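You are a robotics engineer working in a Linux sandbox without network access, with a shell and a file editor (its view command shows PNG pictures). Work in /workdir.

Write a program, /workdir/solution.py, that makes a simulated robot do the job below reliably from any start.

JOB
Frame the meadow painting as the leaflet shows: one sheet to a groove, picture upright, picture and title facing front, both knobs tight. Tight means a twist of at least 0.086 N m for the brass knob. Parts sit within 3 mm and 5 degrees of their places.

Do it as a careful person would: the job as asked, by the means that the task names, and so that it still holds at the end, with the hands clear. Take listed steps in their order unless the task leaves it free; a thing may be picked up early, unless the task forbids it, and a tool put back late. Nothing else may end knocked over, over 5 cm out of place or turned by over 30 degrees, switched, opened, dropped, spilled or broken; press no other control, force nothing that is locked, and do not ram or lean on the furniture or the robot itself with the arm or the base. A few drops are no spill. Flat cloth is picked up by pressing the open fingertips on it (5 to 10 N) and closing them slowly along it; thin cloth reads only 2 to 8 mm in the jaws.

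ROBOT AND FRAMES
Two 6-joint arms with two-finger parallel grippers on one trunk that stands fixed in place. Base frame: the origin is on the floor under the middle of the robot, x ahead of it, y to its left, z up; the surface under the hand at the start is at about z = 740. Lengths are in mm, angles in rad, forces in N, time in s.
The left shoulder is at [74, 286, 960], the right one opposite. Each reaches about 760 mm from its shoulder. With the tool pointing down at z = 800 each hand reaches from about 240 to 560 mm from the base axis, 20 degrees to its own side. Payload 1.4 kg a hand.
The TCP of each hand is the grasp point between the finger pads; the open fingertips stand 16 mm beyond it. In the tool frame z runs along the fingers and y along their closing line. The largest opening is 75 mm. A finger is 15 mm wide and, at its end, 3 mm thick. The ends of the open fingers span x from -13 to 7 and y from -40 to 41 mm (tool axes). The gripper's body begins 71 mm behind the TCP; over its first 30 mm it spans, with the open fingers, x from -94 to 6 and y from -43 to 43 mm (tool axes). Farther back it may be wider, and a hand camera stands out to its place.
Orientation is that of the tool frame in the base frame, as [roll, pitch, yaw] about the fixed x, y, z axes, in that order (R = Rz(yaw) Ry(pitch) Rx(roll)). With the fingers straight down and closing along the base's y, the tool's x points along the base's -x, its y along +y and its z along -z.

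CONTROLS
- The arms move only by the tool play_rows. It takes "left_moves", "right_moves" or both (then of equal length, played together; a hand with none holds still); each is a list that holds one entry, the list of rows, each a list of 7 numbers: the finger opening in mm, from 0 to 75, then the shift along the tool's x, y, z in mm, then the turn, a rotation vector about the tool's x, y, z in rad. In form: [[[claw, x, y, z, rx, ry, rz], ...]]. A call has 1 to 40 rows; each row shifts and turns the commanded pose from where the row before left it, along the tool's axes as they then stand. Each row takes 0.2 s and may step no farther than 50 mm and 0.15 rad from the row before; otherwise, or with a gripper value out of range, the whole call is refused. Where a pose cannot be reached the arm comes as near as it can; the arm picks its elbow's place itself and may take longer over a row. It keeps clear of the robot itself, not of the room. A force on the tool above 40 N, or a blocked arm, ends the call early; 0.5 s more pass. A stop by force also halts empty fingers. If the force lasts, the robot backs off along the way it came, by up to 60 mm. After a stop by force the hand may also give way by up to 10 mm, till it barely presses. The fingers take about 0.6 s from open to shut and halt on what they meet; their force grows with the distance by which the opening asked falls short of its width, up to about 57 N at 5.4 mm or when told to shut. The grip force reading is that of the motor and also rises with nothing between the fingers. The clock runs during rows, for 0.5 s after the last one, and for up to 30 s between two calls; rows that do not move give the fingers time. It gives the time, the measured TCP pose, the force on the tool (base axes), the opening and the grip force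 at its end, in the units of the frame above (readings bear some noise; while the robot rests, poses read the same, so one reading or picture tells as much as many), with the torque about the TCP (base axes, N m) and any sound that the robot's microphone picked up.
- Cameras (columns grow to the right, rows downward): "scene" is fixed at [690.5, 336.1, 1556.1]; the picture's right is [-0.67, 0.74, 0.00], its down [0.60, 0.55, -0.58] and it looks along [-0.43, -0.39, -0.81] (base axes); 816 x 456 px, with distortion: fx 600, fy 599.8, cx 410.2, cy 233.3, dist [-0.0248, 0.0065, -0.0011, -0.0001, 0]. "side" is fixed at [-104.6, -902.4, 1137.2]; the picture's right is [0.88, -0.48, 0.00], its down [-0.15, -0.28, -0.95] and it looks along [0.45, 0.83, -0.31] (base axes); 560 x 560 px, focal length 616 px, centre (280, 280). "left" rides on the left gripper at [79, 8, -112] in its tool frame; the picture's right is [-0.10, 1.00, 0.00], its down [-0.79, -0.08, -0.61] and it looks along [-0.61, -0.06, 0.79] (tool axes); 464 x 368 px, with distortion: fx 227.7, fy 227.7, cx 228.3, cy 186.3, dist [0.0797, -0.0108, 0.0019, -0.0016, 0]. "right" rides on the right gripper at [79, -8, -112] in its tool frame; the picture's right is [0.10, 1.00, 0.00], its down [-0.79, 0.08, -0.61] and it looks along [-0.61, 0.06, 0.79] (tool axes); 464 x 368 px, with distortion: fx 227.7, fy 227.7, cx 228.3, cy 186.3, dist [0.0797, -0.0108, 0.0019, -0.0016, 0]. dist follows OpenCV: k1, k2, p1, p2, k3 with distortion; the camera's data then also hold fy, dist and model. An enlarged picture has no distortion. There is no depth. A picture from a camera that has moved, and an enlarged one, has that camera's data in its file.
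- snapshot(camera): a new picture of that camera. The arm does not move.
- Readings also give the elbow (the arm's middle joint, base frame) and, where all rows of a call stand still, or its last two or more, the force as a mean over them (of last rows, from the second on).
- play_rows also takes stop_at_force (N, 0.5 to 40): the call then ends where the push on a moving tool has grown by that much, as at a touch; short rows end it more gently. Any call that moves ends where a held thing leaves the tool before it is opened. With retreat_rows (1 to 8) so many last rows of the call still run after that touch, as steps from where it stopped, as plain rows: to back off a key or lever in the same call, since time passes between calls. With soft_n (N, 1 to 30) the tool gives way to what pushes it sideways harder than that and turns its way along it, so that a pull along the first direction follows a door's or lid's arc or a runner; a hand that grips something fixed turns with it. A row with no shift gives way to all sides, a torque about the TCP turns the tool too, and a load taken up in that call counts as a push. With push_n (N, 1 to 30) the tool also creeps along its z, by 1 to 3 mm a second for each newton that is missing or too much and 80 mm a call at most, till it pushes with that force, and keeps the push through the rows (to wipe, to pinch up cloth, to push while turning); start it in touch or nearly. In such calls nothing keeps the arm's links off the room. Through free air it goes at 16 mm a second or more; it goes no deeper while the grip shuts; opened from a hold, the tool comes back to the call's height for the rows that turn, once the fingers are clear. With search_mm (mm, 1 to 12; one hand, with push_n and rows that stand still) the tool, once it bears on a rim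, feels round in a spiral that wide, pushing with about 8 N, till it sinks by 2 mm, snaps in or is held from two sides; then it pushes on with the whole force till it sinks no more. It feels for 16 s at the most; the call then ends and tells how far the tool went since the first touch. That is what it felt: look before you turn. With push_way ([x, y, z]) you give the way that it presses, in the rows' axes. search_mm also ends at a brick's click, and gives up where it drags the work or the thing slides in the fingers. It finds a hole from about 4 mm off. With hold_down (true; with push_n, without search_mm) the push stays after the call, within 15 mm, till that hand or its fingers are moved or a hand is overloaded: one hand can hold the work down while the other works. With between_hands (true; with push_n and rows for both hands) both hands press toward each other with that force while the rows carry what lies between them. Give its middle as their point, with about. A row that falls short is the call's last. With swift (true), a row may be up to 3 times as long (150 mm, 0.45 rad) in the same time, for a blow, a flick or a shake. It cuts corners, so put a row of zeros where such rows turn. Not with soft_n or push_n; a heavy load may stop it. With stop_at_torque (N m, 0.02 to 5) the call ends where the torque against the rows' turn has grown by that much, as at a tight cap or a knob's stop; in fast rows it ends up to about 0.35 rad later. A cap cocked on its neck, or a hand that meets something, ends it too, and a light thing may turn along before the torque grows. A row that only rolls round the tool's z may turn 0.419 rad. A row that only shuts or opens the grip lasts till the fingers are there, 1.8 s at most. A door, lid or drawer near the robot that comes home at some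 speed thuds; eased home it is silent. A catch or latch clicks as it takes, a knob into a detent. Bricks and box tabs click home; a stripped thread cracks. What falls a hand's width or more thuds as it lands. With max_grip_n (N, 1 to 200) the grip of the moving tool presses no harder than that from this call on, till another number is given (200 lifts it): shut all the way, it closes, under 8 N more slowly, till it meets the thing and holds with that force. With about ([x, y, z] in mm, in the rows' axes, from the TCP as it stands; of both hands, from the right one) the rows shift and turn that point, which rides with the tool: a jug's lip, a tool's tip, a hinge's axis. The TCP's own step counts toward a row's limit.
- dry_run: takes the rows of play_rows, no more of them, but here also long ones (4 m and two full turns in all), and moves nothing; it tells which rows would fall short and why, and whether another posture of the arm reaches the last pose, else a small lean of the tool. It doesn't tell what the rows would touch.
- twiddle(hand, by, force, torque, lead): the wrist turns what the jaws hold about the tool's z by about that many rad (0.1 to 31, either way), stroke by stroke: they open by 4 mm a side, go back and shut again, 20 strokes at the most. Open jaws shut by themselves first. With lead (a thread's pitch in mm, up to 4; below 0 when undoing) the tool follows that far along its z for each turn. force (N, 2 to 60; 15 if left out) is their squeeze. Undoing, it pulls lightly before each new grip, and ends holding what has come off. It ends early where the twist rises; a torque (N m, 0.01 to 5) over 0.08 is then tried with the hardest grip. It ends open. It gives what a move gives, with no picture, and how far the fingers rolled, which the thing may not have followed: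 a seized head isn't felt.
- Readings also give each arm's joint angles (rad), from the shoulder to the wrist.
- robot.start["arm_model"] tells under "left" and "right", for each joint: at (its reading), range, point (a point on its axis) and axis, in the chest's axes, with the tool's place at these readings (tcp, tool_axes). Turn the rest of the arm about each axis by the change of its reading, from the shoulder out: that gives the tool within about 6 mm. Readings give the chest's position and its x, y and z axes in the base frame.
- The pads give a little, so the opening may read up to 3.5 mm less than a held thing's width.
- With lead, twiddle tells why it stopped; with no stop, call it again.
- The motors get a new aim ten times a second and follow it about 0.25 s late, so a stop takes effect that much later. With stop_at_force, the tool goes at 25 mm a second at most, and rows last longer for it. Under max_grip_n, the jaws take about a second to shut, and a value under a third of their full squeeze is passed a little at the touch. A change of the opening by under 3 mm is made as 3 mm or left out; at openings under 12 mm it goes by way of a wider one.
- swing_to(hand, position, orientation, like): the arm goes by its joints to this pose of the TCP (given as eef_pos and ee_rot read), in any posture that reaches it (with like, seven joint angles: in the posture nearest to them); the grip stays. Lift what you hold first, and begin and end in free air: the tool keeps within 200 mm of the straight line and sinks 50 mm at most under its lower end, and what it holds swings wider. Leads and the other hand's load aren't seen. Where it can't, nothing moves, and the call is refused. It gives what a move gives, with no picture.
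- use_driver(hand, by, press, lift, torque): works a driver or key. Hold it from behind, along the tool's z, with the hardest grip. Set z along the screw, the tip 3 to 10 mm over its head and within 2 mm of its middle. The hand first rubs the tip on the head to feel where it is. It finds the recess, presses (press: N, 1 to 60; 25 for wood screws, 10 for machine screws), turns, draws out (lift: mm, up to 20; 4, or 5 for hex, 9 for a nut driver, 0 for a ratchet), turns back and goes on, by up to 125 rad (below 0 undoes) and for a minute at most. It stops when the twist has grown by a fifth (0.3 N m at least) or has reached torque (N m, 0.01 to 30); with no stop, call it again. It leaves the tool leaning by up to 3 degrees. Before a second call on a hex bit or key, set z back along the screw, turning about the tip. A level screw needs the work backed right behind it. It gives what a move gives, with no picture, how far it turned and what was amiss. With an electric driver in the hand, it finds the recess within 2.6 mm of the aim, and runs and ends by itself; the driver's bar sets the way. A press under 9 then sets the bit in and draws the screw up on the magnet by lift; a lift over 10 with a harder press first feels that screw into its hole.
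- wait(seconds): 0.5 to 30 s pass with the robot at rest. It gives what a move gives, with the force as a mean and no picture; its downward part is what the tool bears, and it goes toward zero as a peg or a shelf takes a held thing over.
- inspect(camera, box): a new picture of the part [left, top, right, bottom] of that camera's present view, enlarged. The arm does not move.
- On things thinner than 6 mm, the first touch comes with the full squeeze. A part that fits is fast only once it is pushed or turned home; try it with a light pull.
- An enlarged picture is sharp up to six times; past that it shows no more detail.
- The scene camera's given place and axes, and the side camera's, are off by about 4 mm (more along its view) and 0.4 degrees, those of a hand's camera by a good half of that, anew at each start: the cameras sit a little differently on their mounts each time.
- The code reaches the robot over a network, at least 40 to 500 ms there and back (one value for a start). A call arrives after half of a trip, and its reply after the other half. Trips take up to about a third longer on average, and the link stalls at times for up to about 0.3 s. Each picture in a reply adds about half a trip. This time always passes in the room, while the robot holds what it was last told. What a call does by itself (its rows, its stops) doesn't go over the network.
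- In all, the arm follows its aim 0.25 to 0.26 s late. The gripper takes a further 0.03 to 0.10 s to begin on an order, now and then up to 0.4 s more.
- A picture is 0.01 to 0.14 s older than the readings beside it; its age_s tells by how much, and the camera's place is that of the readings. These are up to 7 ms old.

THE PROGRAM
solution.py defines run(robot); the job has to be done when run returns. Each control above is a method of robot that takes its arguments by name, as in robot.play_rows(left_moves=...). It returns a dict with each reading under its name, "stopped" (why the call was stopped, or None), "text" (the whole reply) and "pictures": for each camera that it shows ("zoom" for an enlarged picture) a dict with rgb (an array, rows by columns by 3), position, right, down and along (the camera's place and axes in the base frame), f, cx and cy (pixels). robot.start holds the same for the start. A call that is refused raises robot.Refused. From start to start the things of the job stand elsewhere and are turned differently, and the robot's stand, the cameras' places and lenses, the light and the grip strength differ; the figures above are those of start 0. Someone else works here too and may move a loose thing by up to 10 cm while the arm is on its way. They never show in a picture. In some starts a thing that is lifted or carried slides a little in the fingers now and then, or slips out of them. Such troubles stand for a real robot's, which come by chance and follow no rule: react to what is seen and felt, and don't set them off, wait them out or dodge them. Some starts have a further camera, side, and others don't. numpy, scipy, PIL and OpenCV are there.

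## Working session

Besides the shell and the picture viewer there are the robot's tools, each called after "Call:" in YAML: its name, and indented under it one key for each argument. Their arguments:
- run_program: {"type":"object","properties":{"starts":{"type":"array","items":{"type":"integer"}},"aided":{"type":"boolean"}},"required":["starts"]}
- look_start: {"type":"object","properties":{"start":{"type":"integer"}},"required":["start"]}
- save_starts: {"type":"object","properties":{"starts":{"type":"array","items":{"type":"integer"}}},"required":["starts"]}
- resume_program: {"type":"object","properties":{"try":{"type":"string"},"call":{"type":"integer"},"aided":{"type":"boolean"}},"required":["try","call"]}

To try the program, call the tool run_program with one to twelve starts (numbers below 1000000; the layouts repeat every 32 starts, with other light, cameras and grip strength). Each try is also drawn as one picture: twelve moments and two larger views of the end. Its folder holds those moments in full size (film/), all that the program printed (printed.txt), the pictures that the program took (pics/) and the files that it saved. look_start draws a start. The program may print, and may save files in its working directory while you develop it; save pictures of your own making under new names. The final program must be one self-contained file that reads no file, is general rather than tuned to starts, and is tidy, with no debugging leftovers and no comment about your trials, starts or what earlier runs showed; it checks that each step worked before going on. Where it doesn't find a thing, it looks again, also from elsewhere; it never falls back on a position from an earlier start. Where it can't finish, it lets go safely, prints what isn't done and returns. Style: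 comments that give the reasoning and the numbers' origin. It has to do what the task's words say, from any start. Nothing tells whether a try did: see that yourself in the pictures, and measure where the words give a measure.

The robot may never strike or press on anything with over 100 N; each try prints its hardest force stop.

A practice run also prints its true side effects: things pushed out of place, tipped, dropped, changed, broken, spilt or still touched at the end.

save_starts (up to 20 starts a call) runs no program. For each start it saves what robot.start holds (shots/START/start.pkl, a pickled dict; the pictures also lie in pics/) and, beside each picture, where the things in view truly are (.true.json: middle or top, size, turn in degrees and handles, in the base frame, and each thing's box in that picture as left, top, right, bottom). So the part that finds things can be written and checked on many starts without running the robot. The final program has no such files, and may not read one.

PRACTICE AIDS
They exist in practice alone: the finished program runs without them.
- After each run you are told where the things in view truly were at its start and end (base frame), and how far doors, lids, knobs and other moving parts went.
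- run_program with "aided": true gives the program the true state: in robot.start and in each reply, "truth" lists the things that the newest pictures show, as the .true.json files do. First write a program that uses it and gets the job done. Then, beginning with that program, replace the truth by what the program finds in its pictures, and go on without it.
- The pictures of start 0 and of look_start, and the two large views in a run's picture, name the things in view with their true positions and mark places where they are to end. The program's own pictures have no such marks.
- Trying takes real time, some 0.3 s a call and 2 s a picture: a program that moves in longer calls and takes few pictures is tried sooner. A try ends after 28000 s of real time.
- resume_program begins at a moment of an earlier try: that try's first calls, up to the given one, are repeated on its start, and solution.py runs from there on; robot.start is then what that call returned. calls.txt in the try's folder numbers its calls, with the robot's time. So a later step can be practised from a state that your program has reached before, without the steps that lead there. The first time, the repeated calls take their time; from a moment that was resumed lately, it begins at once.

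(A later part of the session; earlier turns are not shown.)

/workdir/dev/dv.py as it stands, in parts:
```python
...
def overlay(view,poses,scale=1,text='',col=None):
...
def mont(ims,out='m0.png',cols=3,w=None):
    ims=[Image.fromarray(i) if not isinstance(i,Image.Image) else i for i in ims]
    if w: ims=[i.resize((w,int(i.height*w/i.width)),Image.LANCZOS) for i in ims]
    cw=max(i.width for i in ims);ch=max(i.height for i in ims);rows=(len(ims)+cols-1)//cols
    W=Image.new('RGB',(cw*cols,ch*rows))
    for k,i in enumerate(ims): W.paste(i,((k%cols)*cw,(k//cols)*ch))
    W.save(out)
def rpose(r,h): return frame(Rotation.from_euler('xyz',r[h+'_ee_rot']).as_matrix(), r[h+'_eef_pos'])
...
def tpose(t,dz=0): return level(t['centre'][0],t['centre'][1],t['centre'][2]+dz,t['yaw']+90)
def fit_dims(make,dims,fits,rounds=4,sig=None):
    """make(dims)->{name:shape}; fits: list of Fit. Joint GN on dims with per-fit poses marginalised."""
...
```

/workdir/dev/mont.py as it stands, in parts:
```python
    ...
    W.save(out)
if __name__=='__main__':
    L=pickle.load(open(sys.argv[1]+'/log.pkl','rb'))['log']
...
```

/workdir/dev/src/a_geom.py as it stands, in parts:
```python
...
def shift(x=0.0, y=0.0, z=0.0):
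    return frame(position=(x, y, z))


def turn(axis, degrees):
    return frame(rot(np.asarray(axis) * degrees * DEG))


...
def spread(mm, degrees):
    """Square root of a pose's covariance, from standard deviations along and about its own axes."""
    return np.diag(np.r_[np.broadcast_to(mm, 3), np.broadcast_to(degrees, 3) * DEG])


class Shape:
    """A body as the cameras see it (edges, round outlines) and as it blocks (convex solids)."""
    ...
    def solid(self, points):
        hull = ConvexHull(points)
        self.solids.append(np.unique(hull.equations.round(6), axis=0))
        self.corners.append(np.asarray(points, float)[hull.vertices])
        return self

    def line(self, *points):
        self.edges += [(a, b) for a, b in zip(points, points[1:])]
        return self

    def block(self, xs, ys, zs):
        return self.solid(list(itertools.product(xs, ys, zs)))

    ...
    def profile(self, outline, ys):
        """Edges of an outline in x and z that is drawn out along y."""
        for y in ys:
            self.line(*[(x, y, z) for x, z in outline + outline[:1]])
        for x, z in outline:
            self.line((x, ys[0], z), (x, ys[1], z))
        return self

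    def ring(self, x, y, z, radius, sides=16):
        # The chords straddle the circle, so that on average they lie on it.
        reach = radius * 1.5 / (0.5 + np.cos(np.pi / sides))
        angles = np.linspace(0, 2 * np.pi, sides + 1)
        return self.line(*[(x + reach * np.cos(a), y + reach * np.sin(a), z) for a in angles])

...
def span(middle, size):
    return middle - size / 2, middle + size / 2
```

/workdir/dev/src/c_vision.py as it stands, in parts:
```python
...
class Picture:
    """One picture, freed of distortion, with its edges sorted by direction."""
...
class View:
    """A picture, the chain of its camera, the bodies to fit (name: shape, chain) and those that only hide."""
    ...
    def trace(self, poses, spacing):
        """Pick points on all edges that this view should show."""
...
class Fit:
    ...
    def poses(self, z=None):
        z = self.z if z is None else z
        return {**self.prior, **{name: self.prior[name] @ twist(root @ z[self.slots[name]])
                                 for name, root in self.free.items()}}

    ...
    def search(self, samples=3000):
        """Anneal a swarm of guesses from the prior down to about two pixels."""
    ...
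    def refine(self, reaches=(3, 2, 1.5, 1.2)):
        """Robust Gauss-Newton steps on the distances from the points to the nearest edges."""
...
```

Call:
run_program:
  starts: [19,6,5]
  aided: true

```text
start 19: the program ran to its end; ended at 57 s after 88 calls; force stops 0; side effects: none; picture: runs/006_start19/film.png
truly, at the start (base frame, mm): frame foot middle [444.0, -118.0, 751.0], turned -81.0 degrees; frame upright middle [524.0, -352.0, 845.0], turned -102.0 degrees; frame upright middle [509.0, -420.0, 845.0], turned -102.0 degrees; bottom rail middle [318.0, -300.0, 756.0], turned -161.0 degrees; top rail middle [378.0, -456.0, 771.0], turned -102.0 degrees; title block middle [328.0, -65.0, 752.0], turned 81.0 degrees; clear pane middle [400.0, 238.0, 823.0], turned -97.0 degrees; window mount middle [380.0, 100.0, 823.0], turned -97.0 degrees; meadow painting middle [502.0, 226.0, 823.0], turned -97.0 degrees; backing board middle [486.0, 87.0, 823.0], turned -97.0 degrees; brass knob middle [407.0, -308.0, 772.0], turned -102.0 degrees; brass knob middle [397.0, -353.0, 772.0], turned -102.0 degrees; frame parts board middle [445.0, -424.0, 750.0], turned -102.0 degrees; sheet rack middle [441.0, 163.0, 755.0], turned -97.0 degrees; frame leaflet middle [691.0, -155.0, 873.0], turned -91.0 degrees
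truly, at the end (base frame, mm): frame foot middle [444.0, -118.0, 751.0], turned -81.0 degrees; frame upright middle [524.0, -352.0, 845.0], turned -102.0 degrees; frame upright middle [509.0, -420.0, 845.0], turned -102.0 degrees; bottom rail middle [318.0, -300.0, 756.0], turned -161.0 degrees; top rail middle [378.0, -456.0, 771.0], turned -102.0 degrees; title block middle [328.0, -65.0, 752.0], turned 81.0 degrees; clear pane middle [400.0, 238.0, 823.0], turned -97.0 degrees; window mount middle [380.0, 100.0, 823.0], turned -97.0 degrees; meadow painting middle [502.0, 226.0, 823.0], turned -97.0 degrees; backing board middle [486.0, 87.0, 823.0], turned -97.0 degrees; brass knob middle [407.0, -308.0, 772.0], turned -102.0 degrees; brass knob middle [397.0, -353.0, 772.0], turned -102.0 degrees; frame parts board middle [445.0, -424.0, 750.0], turned -102.0 degrees; sheet rack middle [441.0, 163.0, 755.0], turned -97.0 degrees; frame leaflet middle [691.0, -155.0, 873.0], turned -91.0 degrees
{'frame foot': [array([ 444., -118.,  751.])], 'frame upright': [array([ 524., -352.,  845.]), array([ 509., -420.,  845.])], 'bottom rail': [array([ 318., -300.,  756.])], 'top rail': [array([ 378., -456.,  771.])], 'title block': [array([328., -65., 752.])], 'clear pane': [array([400., 238., 823.])], 'window mount': [array([380., 100., 823.])], 'meadow painting': [array([502., 226., 823.])], 'backing board': [array([486.,  87., 823.])], 'brass knob': [array([ 407., -308.,  772.]), array([ 397., -353.,  772.])], 'frame parts board': [array([ 445., -424.,  750.])], 'sheet rack': [array([441., 163., 755.])], 'frame leaflet': [array([ 691., -155.,  873.])]}
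left 75 75.0 0.1
left 40 40.0 0.1
left 20 20.0 0.1
left 0 0.0 40.8
right 75 75.0 0.1
right 40 40.0 0.1
right 20 20.0 0.0
right 0 0.0 41.1
look left [ 241.  163. 1085.] [ 356.32  157.72 1009.48] [ 0.36  0.02 -0.93]
look left [ 341.   13. 1085.] [ 390.17  112.57 1003.16] [ 0.24  0.23 -0.94]
look left [ 341.  363. 1085.] [ 401.02  260.04 1015.52] [ 0.15 -0.38 -0.91]
look left [ 441.  163. 1135.] [ 435.82  197.76 1001.61] [ 0.06 -0.36 -0.93]
look right [ 245. -424. 1080.] [ 359.41 -419.36 1004.87] [ 0.36 -0.02 -0.93]
refused [536, 0, 464, 29] 536 is not a number from 0 to 464
look right [ 345. -224. 1090.] [ 401.27 -326.8  1019.14] [ 0.16 -0.36 -0.92]
refused [83, 0, 267, -58] -58 is not a number from 0 to 368
refused [0, 203375, -46419, 368] 203375 is not a number from 0 to 368
look right [ 445. -254. 1130.] [ 427.4  -286.52  998.14] [ 0.18 -0.69 -0.7 ]
UNREACHABLE right [ 427.4  -286.52  998.14] [0.45 0.4  1.6  1.33 2.35 4.76] -2.7023877742396105
refused [83, 0, 267, -58] -58 is not a number from 0 to 368
refused [0, 203375, -46419, 368] 203375 is not a number from 0 to 368
look right [ 415. -424. 1150.] [ 407.47 -375.54 1022.13] [ 0.16 -0.22 -0.96]

start 6: the program ran to its end; ended at 58 s after 88 calls; force stops 0; side effects: none; picture: runs/006_start6/film.png
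truly, at the start (base frame, mm): frame foot middle [414.0, -136.0, 751.0], turned -109.0 degrees; frame upright middle [440.0, -307.0, 845.0], turned -81.0 degrees; frame upright middle [451.0, -377.0, 845.0], turned -81.0 degrees; bottom rail middle [228.0, -351.0, 755.0], turned 79.0 degrees; top rail middle [343.0, -458.0, 771.0], turned -81.0 degrees; title block middle [227.0, -240.0, 752.0], turned 134.0 degrees; clear pane middle [296.0, 203.0, 823.0], turned -86.0 degrees; window mount middle [302.0, 63.0, 823.0], turned -86.0 degrees; meadow painting middle [398.0, 210.0, 823.0], turned -86.0 degrees; backing board middle [407.0, 70.0, 823.0], turned -86.0 degrees; brass knob middle [315.0, -310.0, 772.0], turned -81.0 degrees; brass knob middle [322.0, -355.0, 772.0], turned -81.0 degrees; sheet rack middle [349.0, 136.0, 755.0], turned -86.0 degrees; frame parts board middle [393.0, -404.0, 750.0], turned -81.0 degrees; frame leaflet middle [642.0, -148.0, 873.0], turned -92.0 degrees
truly, at the end (base frame, mm): frame foot middle [414.0, -136.0, 751.0], turned -109.0 degrees; frame upright middle [440.0, -307.0, 845.0], turned -81.0 degrees; frame upright middle [451.0, -377.0, 845.0], turned -81.0 degrees; bottom rail middle [228.0, -351.0, 755.0], turned 79.0 degrees; top rail middle [343.0, -458.0, 771.0], turned -81.0 degrees; title block middle [227.0, -240.0, 752.0], turned 134.0 degrees; clear pane middle [296.0, 203.0, 823.0], turned -86.0 degrees; window mount middle [302.0, 63.0, 823.0], turned -86.0 degrees; meadow painting middle [398.0, 210.0, 823.0], turned -86.0 degrees; backing board middle [407.0, 70.0, 823.0], turned -86.0 degrees; brass knob middle [315.0, -310.0, 772.0], turned -81.0 degrees; brass knob middle [322.0, -355.0, 772.0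], turned -81.0 degrees; frame parts board middle [393.0, -404.0, 750.0], turned -81.0 degrees; sheet rack middle [349.0, 136.0, 755.0], turned -86.0 degrees; frame leaflet middle [642.0, -148.0, 873.0], turned -92.0 degrees
{'frame foot': [array([ 414., -136.,  751.])], 'frame upright': [array([ 440., -307.,  845.]), array([ 451., -377.,  845.])], 'bottom rail': [array([ 228., -351.,  755.])], 'top rail': [array([ 343., -458.,  771.])], 'title block': [array([ 227., -240.,  752.])], 'clear pane': [array([296., 203., 823.])], 'window mount': [array([302.,  63., 823.])], 'meadow painting': [array([398., 210., 823.])], 'backing board': [array([407.,  70., 823.])], 'brass knob': [array([ 315., -310.,  772.]), array([ 322., -355.,  772.])], 'sheet rack': [array([349., 136., 755.])], 'frame parts board': [array([ 393., -404.,  750.])], 'frame leaflet': [array([ 642., -148.,  873.])]}
left 75 75.1 0.1
left 40 40.0 0.0
left 20 20.0 0.0
left 0 0.0 45.5
right 75 75.1 0.1
right 40 40.0 0.1
right 20 20.0 0.2
right 0 0.0 45.6
look left [ 149.  136. 1085.] [ 263.95  131.9  1009.38] [ 0.36  0.02 -0.93]
look left [ 249.  -14. 1085.] [302.13  70.43 990.14] [ 0.12  0.15 -0.98]
look left [ 249.  336. 1085.] [ 327.58  252.91 1008.39] [ 0.07 -0.47 -0.88]
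look left [ 349.  136. 1135.] [ 351.76  170.6  1001.79] [-0.03 -0.36 -0.93]
look right [ 193. -404. 1080.] [ 307.19 -399.2  1004.65] [ 0.36 -0.02 -0.93]
refused [215, 0, 408, -53] -53 is not a number from 0 to 368
refused [370, 0, 464, -57] -57 is not a number from 0 to 368
look right [ 293. -204. 1090.] [ 349.33 -306.53 1018.91] [ 0.16 -0.36 -0.92]
refused [36, 0, 193, -1] -1 is not a number from 0 to 368
refused [39, 0, 233, -208] -208 is not a number from 0 to 368
look right [ 393. -234. 1130.] [ 384.59 -323.07 1026.4 ] [ 0.09 -0.11 -0.99]
look right [ 363. -404. 1150.] [ 368.42 -352.81 1023.16] [ 0.1  -0.23 -0.97]
UNREACHABLE right [ 368.42 -352.81 1023.16] [0.1  0.06 1.65 1.34 1.82 4.81] -2.751595871421165

start 5: the program ran to its end; ended at 66 s after 81 calls; force stops 0; side effects: none; picture: runs/006_start5/film.png
truly, at the start (base frame, mm): frame foot middle [504.0, 16.0, 751.0], turned -102.0 degrees; frame upright middle [547.0, -206.0, 845.0], turned -100.0 degrees; frame upright middle [535.0, -275.0, 845.0], turned -100.0 degrees; bottom rail middle [364.0, -113.0, 755.0], turned 173.0 degrees; top rail middle [406.0, -317.0, 771.0], turned -100.0 degrees; title block middle [343.0, -44.0, 752.0], turned -10.0 degrees; clear pane middle [422.0, 351.0, 823.0], turned -93.0 degrees; window mount middle [411.0, 212.0, 823.0], turned -93.0 degrees; meadow painting middle [524.0, 346.0, 823.0], turned -93.0 degrees; backing board middle [517.0, 206.0, 823.0], turned -93.0 degrees; brass knob middle [428.0, -168.0, 772.0], turned -100.0 degrees; brass knob middle [420.0, -213.0, 772.0], turned -100.0 degrees; frame parts board middle [471.0, -282.0, 750.0], turned -100.0 degrees; sheet rack middle [467.0, 279.0, 755.0], turned -93.0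 degrees
truly, at the end (base frame, mm): frame foot middle [504.0, 16.0, 751.0], turned -102.0 degrees; frame upright middle [547.0, -206.0, 845.0], turned -100.0 degrees; frame upright middle [535.0, -275.0, 845.0], turned -100.0 degrees; bottom rail middle [364.0, -113.0, 755.0], turned 173.0 degrees; top rail middle [406.0, -317.0, 771.0], turned -100.0 degrees; title block middle [343.0, -44.0, 752.0], turned -10.0 degrees; clear pane middle [422.0, 351.0, 823.0], turned -93.0 degrees; window mount middle [411.0, 212.0, 823.0], turned -93.0 degrees; meadow painting middle [524.0, 346.0, 823.0], turned -93.0 degrees; backing board middle [517.0, 206.0, 823.0], turned -93.0 degrees; brass knob middle [428.0, -168.0, 772.0], turned -100.0 degrees; brass knob middle [420.0, -213.0, 772.0], turned -100.0 degrees; frame parts board middle [471.0, -282.0, 750.0], turned -100.0 degrees; sheet rack middle [467.0, 279.0, 755.0], turned -93.0 degrees; frame leaflet middle [741.0, 29.0, 873.0], turned -99.0 degrees
{'frame foot': [array([504.,  16., 751.])], 'frame upright': [array([ 547., -206.,  845.]), array([ 535., -275.,  845.])], 'bottom rail': [array([ 364., -113.,  755.])], 'top rail': [array([ 406., -317.,  771.])], 'title block': [array([343., -44., 752.])], 'clear pane': [array([422., 351., 823.])], 'window mount': [array([411., 212., 823.])], 'meadow painting': [array([524., 346., 823.])], 'backing board': [array([517., 206., 823.])], 'brass knob': [array([ 428., -168.,  772.]), array([ 420., -213.,  772.])], 'frame parts board': [array([ 471., -282.,  750.])], 'sheet rack': [array([467., 279., 755.])]}
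left 75 75.0 0.1
left 40 40.0 0.1
left 20 19.9 0.0
left 0 0.0 42.4
right 75 75.0 0.1
right 40 40.0 0.0
right 20 19.9 0.0
right 0 0.0 42.7
look left [ 267.  279. 1085.] [ 382.11  275.44 1009.27] [ 0.36  0.02 -0.93]
look left [ 367.  129. 1085.] [ 414.54  228.78 1002.64] [ 0.23  0.23 -0.94]
look left [ 367.  479. 1085.] [ 403.52  366.84 1013.7 ] [ 0.26 -0.34 -0.9 ]
look left [ 467.  279. 1135.] [ 437.75  236.15 1007.3 ] [ 0.14  0.19 -0.97]
look right [ 271. -282. 1080.] [ 385.12 -277.09 1004.95] [ 0.36 -0.02 -0.93]
look right [ 371.  -82. 1090.] [ 412.04 -180.13 1004.17] [ 0.19 -0.21 -0.96]
refused [76, 0, 250, -17] -17 is not a number from 0 to 368
refused [40, 0, 231, -191] -191 is not a number from 0 to 368
no pose right [ 471. -112. 1130.] None
look right [ 441. -282. 1150.] [ 421.43 -240.19 1021.36] [ 0.22 -0.19 -0.96]
UNREACHABLE right [ 421.43 -240.19 1021.36] [0.4  0.19 1.53 1.29 1.83 4.58] -2.519294230179051
refused [76, 0, 250, -17] -17 is not a number from 0 to 368
refused [40, 0, 231, -191] -191 is not a number from 0 to 368
```

```bash
cd /workdir; ls runs; for r in runs/00[6-8]*; do grep -v "^{" $r/printed.txt | cut -c1-150; done | head -40
```

```text
002_start0
003_start5
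004_start0
005_start0
006_start19
006_start5
006_start6
left 75 75.0 0.1
left 40 40.0 0.1
left 20 20.0 0.1
left 0 0.0 40.8
right 75 75.0 0.1
right 40 40.0 0.1
right 20 20.0 0.0
right 0 0.0 41.1
look left [ 241.  163. 1085.] [ 356.32  157.72 1009.48] [ 0.36  0.02 -0.93]
look left [ 341.   13. 1085.] [ 390.17  112.57 1003.16] [ 0.24  0.23 -0.94]
look left [ 341.  363. 1085.] [ 401.02  260.04 1015.52] [ 0.15 -0.38 -0.91]
look left [ 441.  163. 1135.] [ 435.82  197.76 1001.61] [ 0.06 -0.36 -0.93]
look right [ 245. -424. 1080.] [ 359.41 -419.36 1004.87] [ 0.36 -0.02 -0.93]
refused [536, 0, 464, 29] 536 is not a number from 0 to 464
look right [ 345. -224. 1090.] [ 401.27 -326.8  1019.14] [ 0.16 -0.36 -0.92]
refused [83, 0, 267, -58] -58 is not a number from 0 to 368
refused [0, 203375, -46419, 368] 203375 is not a number from 0 to 368
look right [ 445. -254. 1130.] [ 427.4  -286.52  998.14] [ 0.18 -0.69 -0.7 ]
UNREACHABLE right [ 427.4  -286.52  998.14] [0.45 0.4  1.6  1.33 2.35 4.76] -2.7023877742396105
refused [83, 0, 267, -58] -58 is not a number from 0 to 368
refused [0, 203375, -46419, 368] 203375 is not a number from 0 to 368
look right [ 415. -424. 1150.] [ 407.47 -375.54 1022.13] [ 0.16 -0.22 -0.96]
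left 75 75.0 0.1
left 40 40.0 0.1
left 20 19.9 0.0
left 0 0.0 42.4
right 75 75.0 0.1
right 40 40.0 0.0
right 20 19.9 0.0
right 0 0.0 42.7
look left [ 267.  279. 1085.] [ 382.11  275.44 1009.27] [ 0.36  0.02 -0.93]
look left [ 367.  129. 1085.] [ 414.54  228.78 1002.64] [ 0.23  0.23 -0.94]
look left [ 367.  479. 1085.] [ 403.52  366.84 1013.7 ] [ 0.26 -0.34 -0.9 ]
look left [ 467.  279. 1135.] [ 437.75  236.15 1007.3 ] [ 0.14  0.19 -0.97]
look right [ 271. -282. 1080.] [ 385.12 -277.09 1004.95] [ 0.36 -0.02 -0.93]
look right [ 371.  -82. 1090.] [ 412.04 -180.13 1004.17] [ 0.19 -0.21 -0.96]
refused [76, 0, 250, -17] -17 is not a number from 0 to 368
refused [40, 0, 231, -191] -191 is not a number from 0 to 368
no pose right [ 471. -112. 1130.] None
look right [ 441. -282. 1150.] [ 421.43 -240.19 1021.36] [ 0.22 -0.19 -0.96]
```

```bash
cd /workdir; python3 - <<'EOF'
import pickle
L=pickle.load(open('runs/006_start19/log.pkl','rb'))['log']
print([(k,e['cam'][:2],e['tag']) for k,e in enumerate(L)])
for f in ('src/a_geom','src/c_vision','dv'): exec(open(f'dev/{f}.py').read())
def tag(k):
    im=Image.fromarray(L[k]['pic']['rgb']);ImageDraw.Draw(im).text((3,3),f"{k} {L[k]['tag']}",fill=(255,0,0))
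    return im if im.width<600 else im.crop((128,0,688,453))
mont([tag(k) for k in (9,15,19,16,17,27,28,30,31,33,35,36)],cols=4,w=464)
EOF
```

```text
[(0, 'le', 'finger75'), (1, 'le', 'finger75'), (2, 'le', 'finger40'), (3, 'le', 'finger40'), (4, 'le', 'finger20'), (5, 'le', 'finger20'), (6, 'le', 'finger0'), (7, 'le', 'finger0'), (8, 'ri', 'finger75'), (9, 'ri', 'finger75'), (10, 'ri', 'finger40'), (11, 'ri', 'finger40'), (12, 'ri', 'finger20'), (13, 'ri', 'finger20'), (14, 'ri', 'finger0'), (15, 'ri', 'finger0'), (16, 'sc', 'hand'), (17, 'sc', 'hand'), (18, 'si', 'hand'), (19, 'si', 'hand'), (20, 'sc', 'rail'), (21, 'sc', 'title'), (22, 'sc', 'board'), (23, 'sc', 'rack'), (24, 'sc', 'top'), (25, 'sc', 'uptop'), (26, 'sc', 'slot'), (27, 'si', 'rail'), (28, 'si', 'title'), (29, 'si', 'board'), (30, 'si', 'rack'), (31, 'si', 'top'), (32, 'si', 'uptop'), (33, 'si', 'slot'), (34, 'le', 'rack'), (35, 'le', 'rack'), (36, 'le', 'slot'), (37, 'le', 'rack'), (38, 'le', 'rack'), (39, 'le', 'slot'), (40, 'le', 'rack'), (41, 'le', 'rack'), (42, 'le', 'slot'), (43, 'le', 'rack'), (44, 'le', 'rack'), (45, 'le', 'slot'), (46, 'ri', 'board'), (47, 'ri', 'board'), (48, 'ri', 'uptop'), (49, 'ri', 'top'), (50, 'ri', 'rail'), (51, 'ri', 'board'), (52, 'ri', 'board'), (53, 'ri', 'uptop'), (54, 'ri', 'top'), (55, 'ri', 'board'), (56, 'ri', 'board'), (57, 'ri', 'uptop'), (58, 'ri', 'top'), (59, 'ri', 'board'), (60, 'ri', 'board'), (61, 'ri', 'uptop'), (62, 'ri', 'top'), (63, 'ri', 'rail'), (64, 'ri', 'title')]
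```

View /workdir/m0.png

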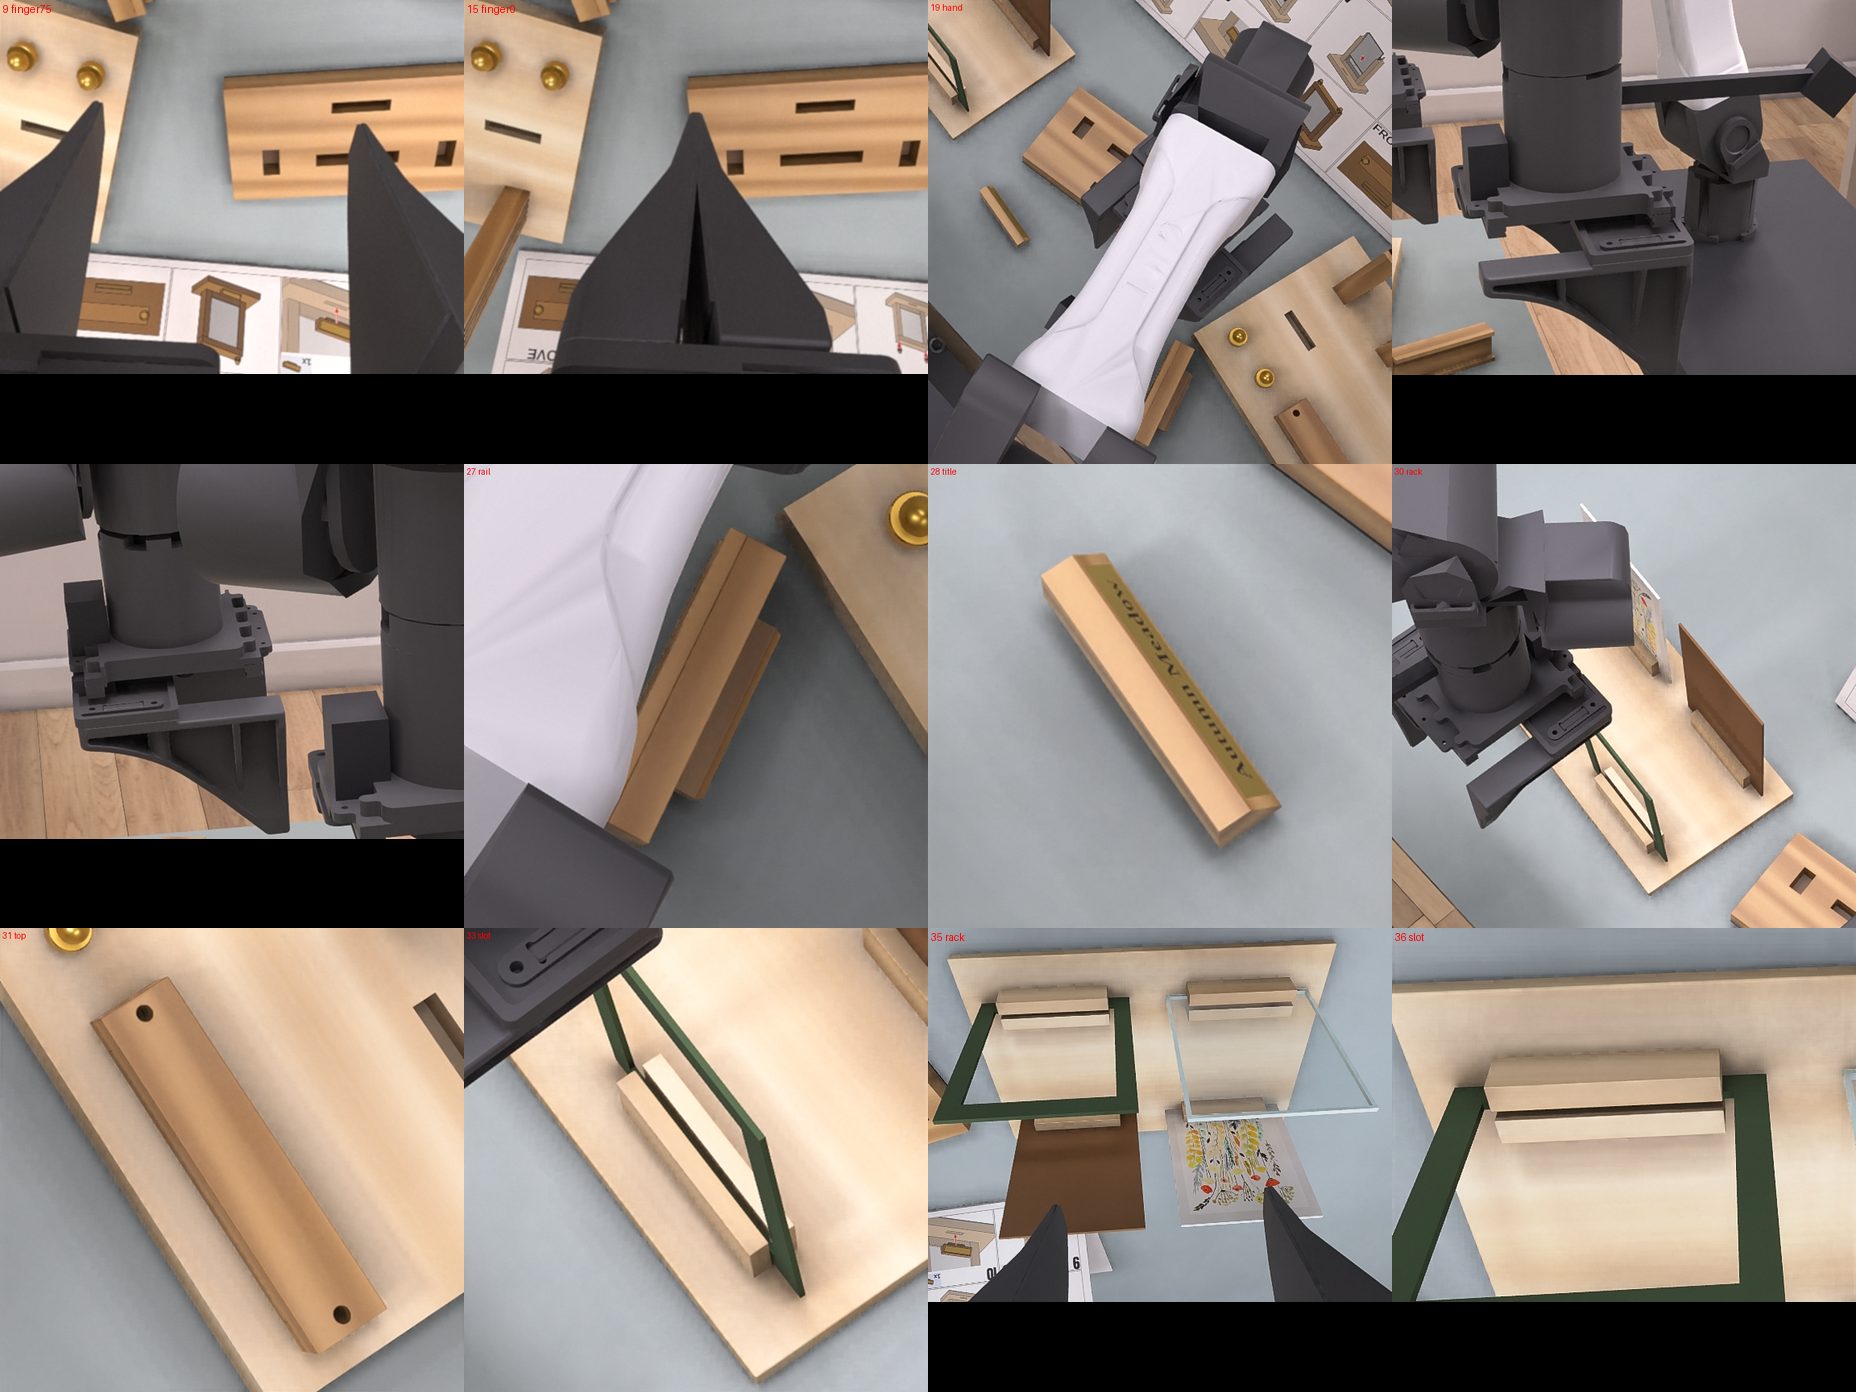

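```bash
cd /workdir; cat > dev/t3.py <<'EOF'
for f in ('src/a_geom','src/c_vision','dv'): exec(open(f'dev/{f}.py').read())
D=dict(bh=20,btx=0,bty=85,brx=45,bry=-65,
 H=160,ux=32,uy=7,ur=13,gp=6.5,gw=4,rc=3,sr=2.5,sh=24,
 tw=32,tl=142,th=20,thr=3,thy=64,
 kr=9,kz0=1.5,kz1=10,
 rh=8,rx0=-50,rx1=52,ry=70,rl=80,rg=3.2,rt=8,rz=22,sw=112,shh=148,mw=12,mt=14,
 bl=101,bw=32,bz=14,bf=8,bt=4,ten=16,
 il=68,ib=8,iF=-8,it=-2,ih=16,ite=8)
def make(d):
    o={}
    o['foot']=s=Shape().box(span(0,96),span(0,190),(-20,0))
    for k in (-1,1): s.rim(span(14,22.8),span(k*64,12.8),0)
    s.rim(span(14,10.8),span(0,60.8),0).rim(span(-29,8.8),span(0,40.8),0)
    o['board']=Shape().box(span(0,190),span(0,260),(-d['bh'],0)).rim(span(d['btx'],8.8),span(d['bty'],40.8),0).rim(span(d['brx'],10.8),span(d['bry'],60.8),0)
    s=Shape();H=d['H'];a=d['ux']/2;b=d['uy'];r=d['ur']
    s.block((-a,a),(-b,b),(0,H)).rod(0,0,(H,H+d['sh']),d['sr'])
    for z in (0,H): s.line((-a,b,z),(-a,-b,z),(a,-b,z),(a,b,z))
    s.line((-a,-b,0),(-a,-b,H)).line((a,-b,0),(a,-b,H)).line((-a,b,H),(a,b,H))
    xs=[-a]+[k*d['gp']+j*d['gw']/2 for k in (-1.5,-.5,.5,1.5) for j in (-1,1)]+[a]
    for x in xs: s.line((x,r,0),(x,r,H-d['rc']))
    for x0,x1 in zip(xs[::2],xs[1::2]): s.block((x0,x1),(b,r),(0,H-1))
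    s.line((-a,b,0),(-a,r,0)).line((a,b,0),(a,r,0))
    o['up']=s
    o['top']=s=Shape().box(span(0,d['tw']),span(0,d['tl']),(0,d['th']))
    for k in (-1,1): s.ring(0,k*d['thy'],d['th'],d['thr'],8)
    o['knob']=Shape().rod(0,0,(d['kz0'],d['kz1']),d['kr']).ring(0,0,d['kz1'],d['kr']);o['knob'].block((-5,5),(-5,5),(10,21))
    o['rack']=s=Shape().box(span(0,160),span(0,280),(-d['rh'],0))
    for x in (d['rx0'],d['rx1']):
        for y in (-d['ry'],d['ry']):
            for k in (-1,1): s.box(span(x+k*(d['rg']+d['rt'])/2,d['rt']),span(y,d['rl']),(0,d['rz']))
    o['sheet']=Shape().box((-1,1),span(0,d['sw']),(0,d['shh']))
    w=d['bw']/2;i=w-d['bt']
    o['rail']=s=Shape().profile([(-w,0),(w,0),(w,d['bz']),(i,d['bz']),(i,d['bf']),(-i,d['bf']),(-i,d['bz']),(-w,d['bz'])],span(0,d['bl']))
    s.block((-w,w),span(0,d['bl']),(0,d['bf'])).block((-w,-i),span(0,d['bl']),(0,d['bz'])).block((i,w),span(0,d['bl']),(0,d['bz'])).box((-5,5),(-30,30),(-d['ten'],0))
    pr=[(d['iF'],0),(d['ib'],0),(d['ib'],d['ih']),(d['it'],d['ih'])]
    o['title']=s=Shape().profile(pr,span(0,d['il'])).solid([(x,y,z) for x,z in pr for y in span(0,d['il'])]).box((-4,4),(-20,20),(-d['ite'],0))
    return o
def world(tr):
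    t={}
    for x in tr: t.setdefault(x['name'],[]).append(x)
    P=dict(foot=tpose(t['frame foot'][0],11),board=tpose(t['frame parts board'][0],11),rack=tpose(t['sheet rack'][0],-6))
    for k in (0,1):
        P[f'up{k}']=tpose(t['frame upright'][k],-84)@shift(0,-3,0);P[f'knob{k}']=tpose(t['brass knob'][k],-11)
    P['top']=tpose(t['top rail'][0],-10)
    for k,n in enumerate(('backing board','meadow painting','window mount','clear pane')): P[f'sheet{k}']=tpose(t[n][0],-74)
    x=t['bottom rail'][0]
    P['rail']=tpose(x)@shift(0,0,1) if x['tilt']<3 else None
    if x['tilt']==90: P['rail']=tpose(x)@turn(Y,-90)@shift(0,0,1)
    P['title']=tpose(t['title block'][0],-4)
    return {k:v for k,v in P.items() if v is not None}
if __name__=='__main__':
  fits=[];tags=[]
  for run in ('005_start0','006_start19','006_start6','006_start5'):
    R=pickle.load(open(f'runs/{run}/log.pkl','rb'));P=world(R['start']['truth']);S=make(D)
    print(run,*[(k,(inv(P['board'])@P[k])[:3,3]) for k in ('up0','up1','top','knob0','knob1')],*[(inv(P['rack'])@P[f'sheet{k}'])[:3,3] for k in range(4)])
    for k,e in enumerate(R['log']):
        if e['tag'][:3] in('fin','han') or 'dist' in e['pic']: continue
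        p=Picture(e['pic']);poses=dict(P);free={}
        if e['cam'] in('left','right'):
            H=rpose(e['r'],e['cam']);poses['c']=H;ch=['c',inv(H)@p.pose];free['c']=spread(7,3)
        else: poses['c']=p.pose;ch=['c'];free['c']=spread(4,.4)
        B={n:(S[n.rstrip('0123')],[n]) for n in P}
        v=View(p,ch,B);v.trace(poses,6)
        if len(v.names)<20: continue
        F=Fit(poses,free,[v]).search()
        poses['c']=F['c'];free['c']=spread(5,1)
        for n in P: free[n]=spread((.5,.5,.3),(.02,.02,.4)) if n[:5]!='sheet' else spread((1,.5,.3),(.02,1,.4))
        free={n:r for n,r in free.items() if n=='c' or (v.names==n).any()}
        F=Fit(poses,free,[v]).refine((4,3,2,1.5));tot=sum(F.count.values())/max(1,len(v.names))
        F.tag=f'{run[4:]} {k} {e["cam"]} {e["tag"]} {tot:.2f}'
        if tot>0.35: fits.append(F)
  print(len(fits))
  pickle.dump(fits,open('dev/fits.pkl','wb'))
EOF
time python3 dev/t3.py
cat > dev/t4.py <<'EOF'
__name__='x';exec(open('dev/t3.py').read());__name__='__main__'
import __main__
for c in (Fit,View,Picture,Shape): c.__module__='__main__'
fits=pickle.load(open('dev/fits.pkl','rb'))
sel=[F for F in fits if F.tag.split()[3] in('board','rack','uptop','rail','title','top','slot','knob','up')]
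print([ (i,F.tag) for i,F in enumerate(sel)][:40])
D=fit_dims(make,D,sel,4)
pickle.dump((D,sel),open('dev/fits2.pkl','wb'))
EOF
time python3 dev/t4.py
```

```text
005_start0 ('up0', array([62.49, 84.1 ,  0.  ])) ('up1', array([61.71, 14.08,  0.  ])) ('top', array([-58.22, -45.02,   0.  ])) ('knob0', array([-61.84, 104.94,   0.  ])) ('knob1', array([-62.06,  59.93,   0.  ])) [ 53.36 -70.89   0.  ] [53.7  69.28  0.  ] [-52.75 -70.34   0.  ] [-48.42  69.63   0.  ]
006_start19 ('up0', array([62.3 , 83.85,  0.  ])) ('up1', array([61.77, 14.22,  0.  ])) ('top', array([-58.88, -45.23,   0.  ])) ('knob0', array([-61.29, 105.56,   0.  ])) ('knob1', array([-61.71,  59.47,   0.  ])) [ 53.93 -69.95   0.  ] [52.87 69.96  0.  ] [-52.87 -69.96   0.  ] [-49.83  69.44   0.  ]
006_start6 ('up0', array([61.6 , 85.45,  0.  ])) ('up1', array([61.51, 14.59,  0.  ])) ('top', array([-57.83, -45.51,   0.  ])) ('knob0', array([-62.33, 105.04,   0.  ])) ('knob1', array([-62.46,  59.5 ,   0.  ])) [ 53.25 -69.89   0.  ] [54.04 70.4   0.  ] [-51.98 -69.54   0.  ] [-48.2   70.53   0.  ]
006_start5 ('up0', array([61.65, 85.04,  0.  ])) ('up1', array([61.81, 15.01,  0.  ])) ('top', array([-57.93, -45.76,   0.  ])) ('knob0', array([-62.14, 104.8 ,   0.  ])) ('knob1', array([-62.21,  59.1 ,   0.  ])) [ 53.75 -70.28   0.  ] [53.42 69.89  0.  ] [-52.42 -69.84   0.  ] [-48.71  69.55   0.  ]
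120
[(0, 'start0 9 right up 0.62'), (1, 'start0 11 right uptop 0.58'), (2, 'start0 12 right rail 0.60'), (3, 'start0 14 right knob 0.71'), (4, 'start0 15 right top 0.79'), (5, 'start0 17 right title 0.73'), (6, 'start0 18 side uptop 0.71'), (7, 'start0 19 side knob 0.97'), (8, 'start0 20 side top 0.80'), (9, 'start0 21 scene uptop 0.63'), (10, 'start0 22 scene knob 0.52'), (11, 'start0 23 scene rail 0.65'), (12, 'start19 20 scene rail 0.77'), (13, 'start19 21 scene title 0.61'), (14, 'start19 22 scene board 0.72'), (15, 'start19 23 scene rack 0.77'), (16, 'start19 24 scene top 0.98'), (17, 'start19 25 scene uptop 0.58'), (18, 'start19 26 scene slot 0.67'), (19, 'start19 27 side rail 0.64'), (20, 'start19 28 side title 0.73'), (21, 'start19 29 side board 0.75'), (22, 'start19 30 side rack 0.58'), (23, 'start19 31 side top 0.94'), (24, 'start19 32 side uptop 0.93'), (25, 'start19 33 side slot 0.43'), (26, 'start19 35 left rack 0.84'), (27, 'start19 36 left slot 0.93'), (28, 'start19 38 left rack 0.79'), (29, 'start19 39 left slot 0.89'), (30, 'start19 41 left rack 0.67'), (31, 'start19 42 left slot 0.68'), (32, 'start19 44 left rack 0.78'), (33, 'start19 45 left slot 0.93'), (34, 'start19 47 right board 0.88'), (35, 'start19 48 right uptop 0.91'), (36, 'start19 49 right top 0.96'), (37, 'start19 50 right rail 0.89'), (38, 'start19 52 right board 0.89'), (39, 'start19 53 right uptop 0.58')]
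bh=20.70(0.03) btx=-0.15(0.08) bty=84.78(0.19) brx=44.99(0.03) bry=-64.91(0.05) H=156.94(0.10) ux=31.91(0.02) uy=6.96(0.01) ur=12.98(0.01) gp=6.19(0.01) gw=3.06(0.01) rc=3.00(1.00) sr=2.40(0.01) sh=24.00(1.00) tw=31.88(0.02) tl=141.83(0.05) th=19.74(0.03) thr=3.16(0.02) thy=64.02(0.03) kr=8.89(0.02) kz0=1.50(1.00) kz1=9.51(0.15) rh=7.83(0.04) rx0=-50.04(0.02) rx1=52.06(0.05) ry=70.05(0.03) rl=79.87(0.05) rg=3.05(0.03) rt=7.91(0.01) rz=22.09(0.05) sw=111.89(0.07) shh=147.95(0.16) mw=12.00(1.00) mt=14.00(1.00) bl=100.72(0.08) bw=31.87(0.03) bz=14.14(0.05) bf=8.35(0.05) bt=4.31(0.01) ten=15.82(0.06) il=67.90(0.10) ib=8.33(0.17) iF=-7.79(0.17) it=-1.53(0.17) ih=15.97(0.05) ite=8.05(0.15)
real	0m34.417s
user	1m0.015s
sys	0m3.417s

real	0m39.269s
user	1m13.652s
sys	0m1.162s
```

```bash
cd /workdir; cat > dev/t5.py <<'EOF'
__name__='x';exec(open('dev/t3.py').read());__name__='__main__'
for c in (Fit,View,Picture,Shape): c.__module__='__main__'
D,sel=pickle.load(open('dev/fits2.pkl','rb'))
ims=[]
for i in (1,6,7,9,5,19):
    F=sel[i];im=overlay(F.views[0],F.poses(),text=F.tag)
    if im.shape[1]>600: im=im[:,100:660]
    ims.append(im)
mont(ims,cols=3,w=600)
# hole positions of parts on the board after fit
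for n in ('up0','up1','top','knob0','knob1'):
    A=[six(inv(F['board'])@F[n]) for F in sel if n in F.free and 'board' in F.free and F.count.get('board',0)>100 and F.count.get(n,0)>4]
    print(n,np.median(A,0),np.std(A,0),len(A))
for n in ('sheet0','sheet1','sheet2','sheet3'):
    A=[six(inv(F['rack'])@F[n]) for F in sel if n in F.free and 'rack' in F.free and F.count.get('rack',0)>100 and F.count.get(n,0)>40]
    print(n,np.median(A,0),np.std(A,0),len(A))
EOF
python3 dev/t5.py
```

```text
up0 [62.05 84.96  0.01  0.   -0.   -0.  ] [0.16 0.17 0.09 0.   0.   0.19] 21
up1 [62.04 14.87 -0.04  0.   -0.   -0.05] [0.27 0.22 0.11 0.   0.   0.21] 25
top [-57.96 -45.17  -0.02   0.    -0.     0.  ] [0.33 0.17 0.09 0.   0.   0.07] 37
knob0 [-61.88 105.21  -0.04   0.    -0.    -0.06] [0.23 0.22 0.06 0.   0.   0.2 ] 18
knob1 [-62.08  59.75  -0.03   0.    -0.    -0.09] [0.27 0.22 0.09 0.   0.   0.19] 25
sheet0 [ 54.41 -70.11   0.02  -0.    -0.66  -0.  ] [0.94 0.21 0.1  0.   0.27 0.14] 18
sheet1 [54.17 69.9   0.04 -0.   -0.55 -0.02] [0.96 0.33 0.13 0.   0.33 0.17] 16
sheet2 [-51.33 -69.97   0.03  -0.    -0.51   0.  ] [1.1  0.4  0.14 0.   0.7  0.24] 31
sheet3 [-49.16  69.74   0.05   0.     0.54  -0.03] [0.78 0.45 0.11 0.   0.66 0.29] 21
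```

View /workdir/m0.png

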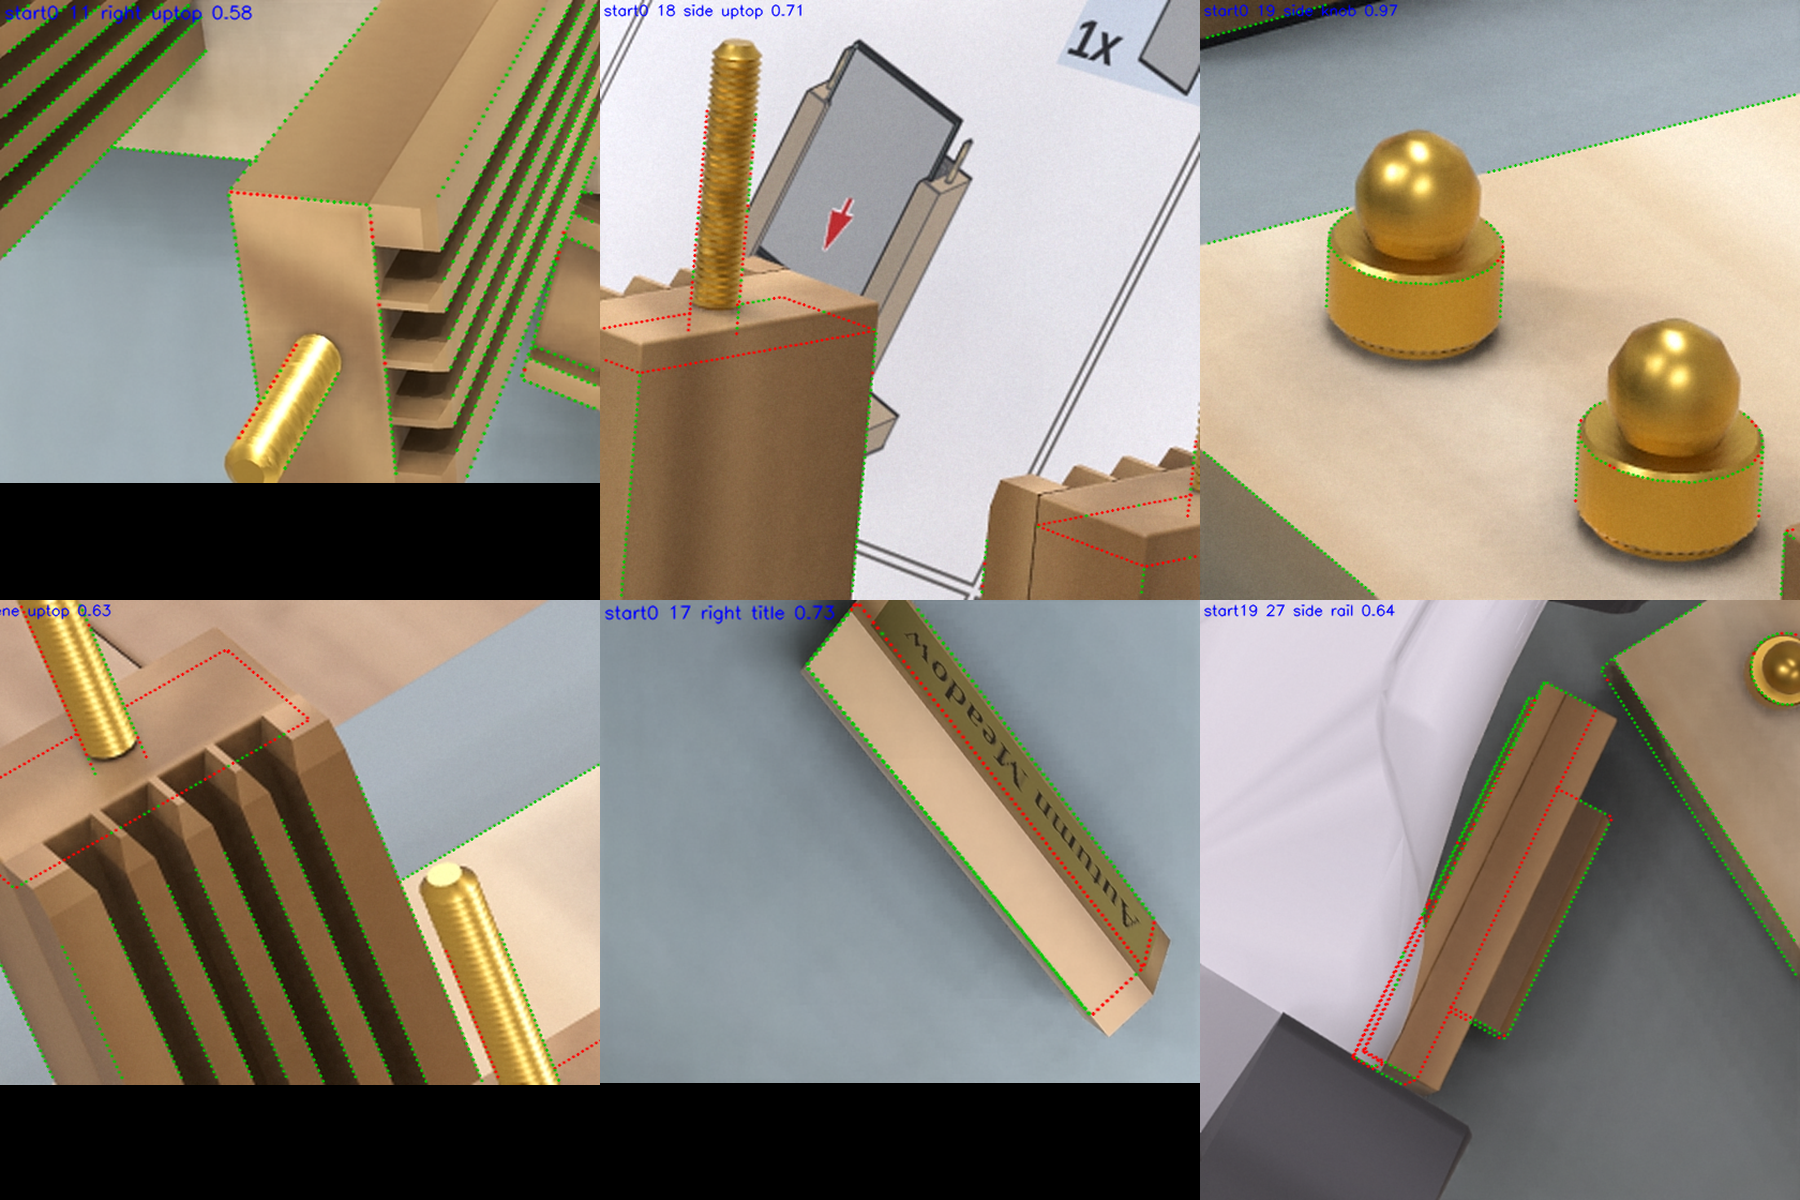

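```bash
cd /workdir; sed -i 's/H=160,ux=32,uy=7,ur=13,gp=6.5,gw=4,rc=3,sr=2.5,sh=24/H=157,ux=32,uy=7,ur=13,gp=6.2,gw=3.1,rc=4,sr=2.4,sh=27/; s/bl=101,bw=32,bz=14,bf=8,bt=4,ten=16/bl=100.8,bw=32,bz=18,bf=12,bt=4.3,ten=12/; s/it=-2,ih=16/it=-1,ih=16/; s/bh=20,/bh=20.7,/' dev/t3.py
sed -i 's/tpose(x)@shift(0,0,1)/tpose(x)@shift(0,0,-3)/; s/turn(Y,-90)@shift(0,0,1)/turn(Y,-90)@shift(0,0,-3)/' dev/t3.py
python3 dev/t3.py | tail -1; python3 dev/t4.py | tail -1
cat > dev/t5.py <<'EOF'
__name__='x';exec(open('dev/t3.py').read());__name__='__main__'
for c in (Fit,View,Picture,Shape): c.__module__='__main__'
D,sel=pickle.load(open('dev/fits2.pkl','rb'))
ims=[]
for F in sel:
    if F.tag.split()[3] in('title','rail'):
        im=overlay(F.views[0],F.poses(),text=F.tag)
        if im.shape[1]>600: im=im[:,140:690]
        ims.append(im)
print(len(ims))
mont(ims[:15],cols=5,w=360)
EOF
python3 dev/t5.py
```

```text
121
bh=20.73(0.03) btx=0.11(0.08) bty=84.64(0.16) brx=44.99(0.03) bry=-64.89(0.05) H=156.87(0.10) ux=31.88(0.02) uy=6.96(0.01) ur=12.97(0.01) gp=6.18(0.01) gw=3.06(0.01) rc=4.00(1.00) sr=2.36(0.01) sh=27.00(1.00) tw=31.89(0.02) tl=141.87(0.05) th=19.70(0.02) thr=3.16(0.02) thy=64.02(0.03) kr=8.86(0.02) kz0=1.50(1.00) kz1=9.95(0.15) rh=7.83(0.04) rx0=-50.04(0.02) rx1=52.06(0.05) ry=70.05(0.03) rl=79.87(0.05) rg=3.05(0.03) rt=7.91(0.01) rz=22.09(0.05) sw=111.89(0.07) shh=147.98(0.16) mw=12.00(1.00) mt=14.00(1.00) bl=100.59(0.07) bw=31.86(0.03) bz=18.73(0.05) bf=13.04(0.05) bt=4.35(0.01) ten=11.30(0.06) il=67.90(0.09) ib=8.31(0.18) iF=-7.76(0.18) it=-0.60(0.18) ih=15.94(0.05) ite=8.02(0.16)
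21
```

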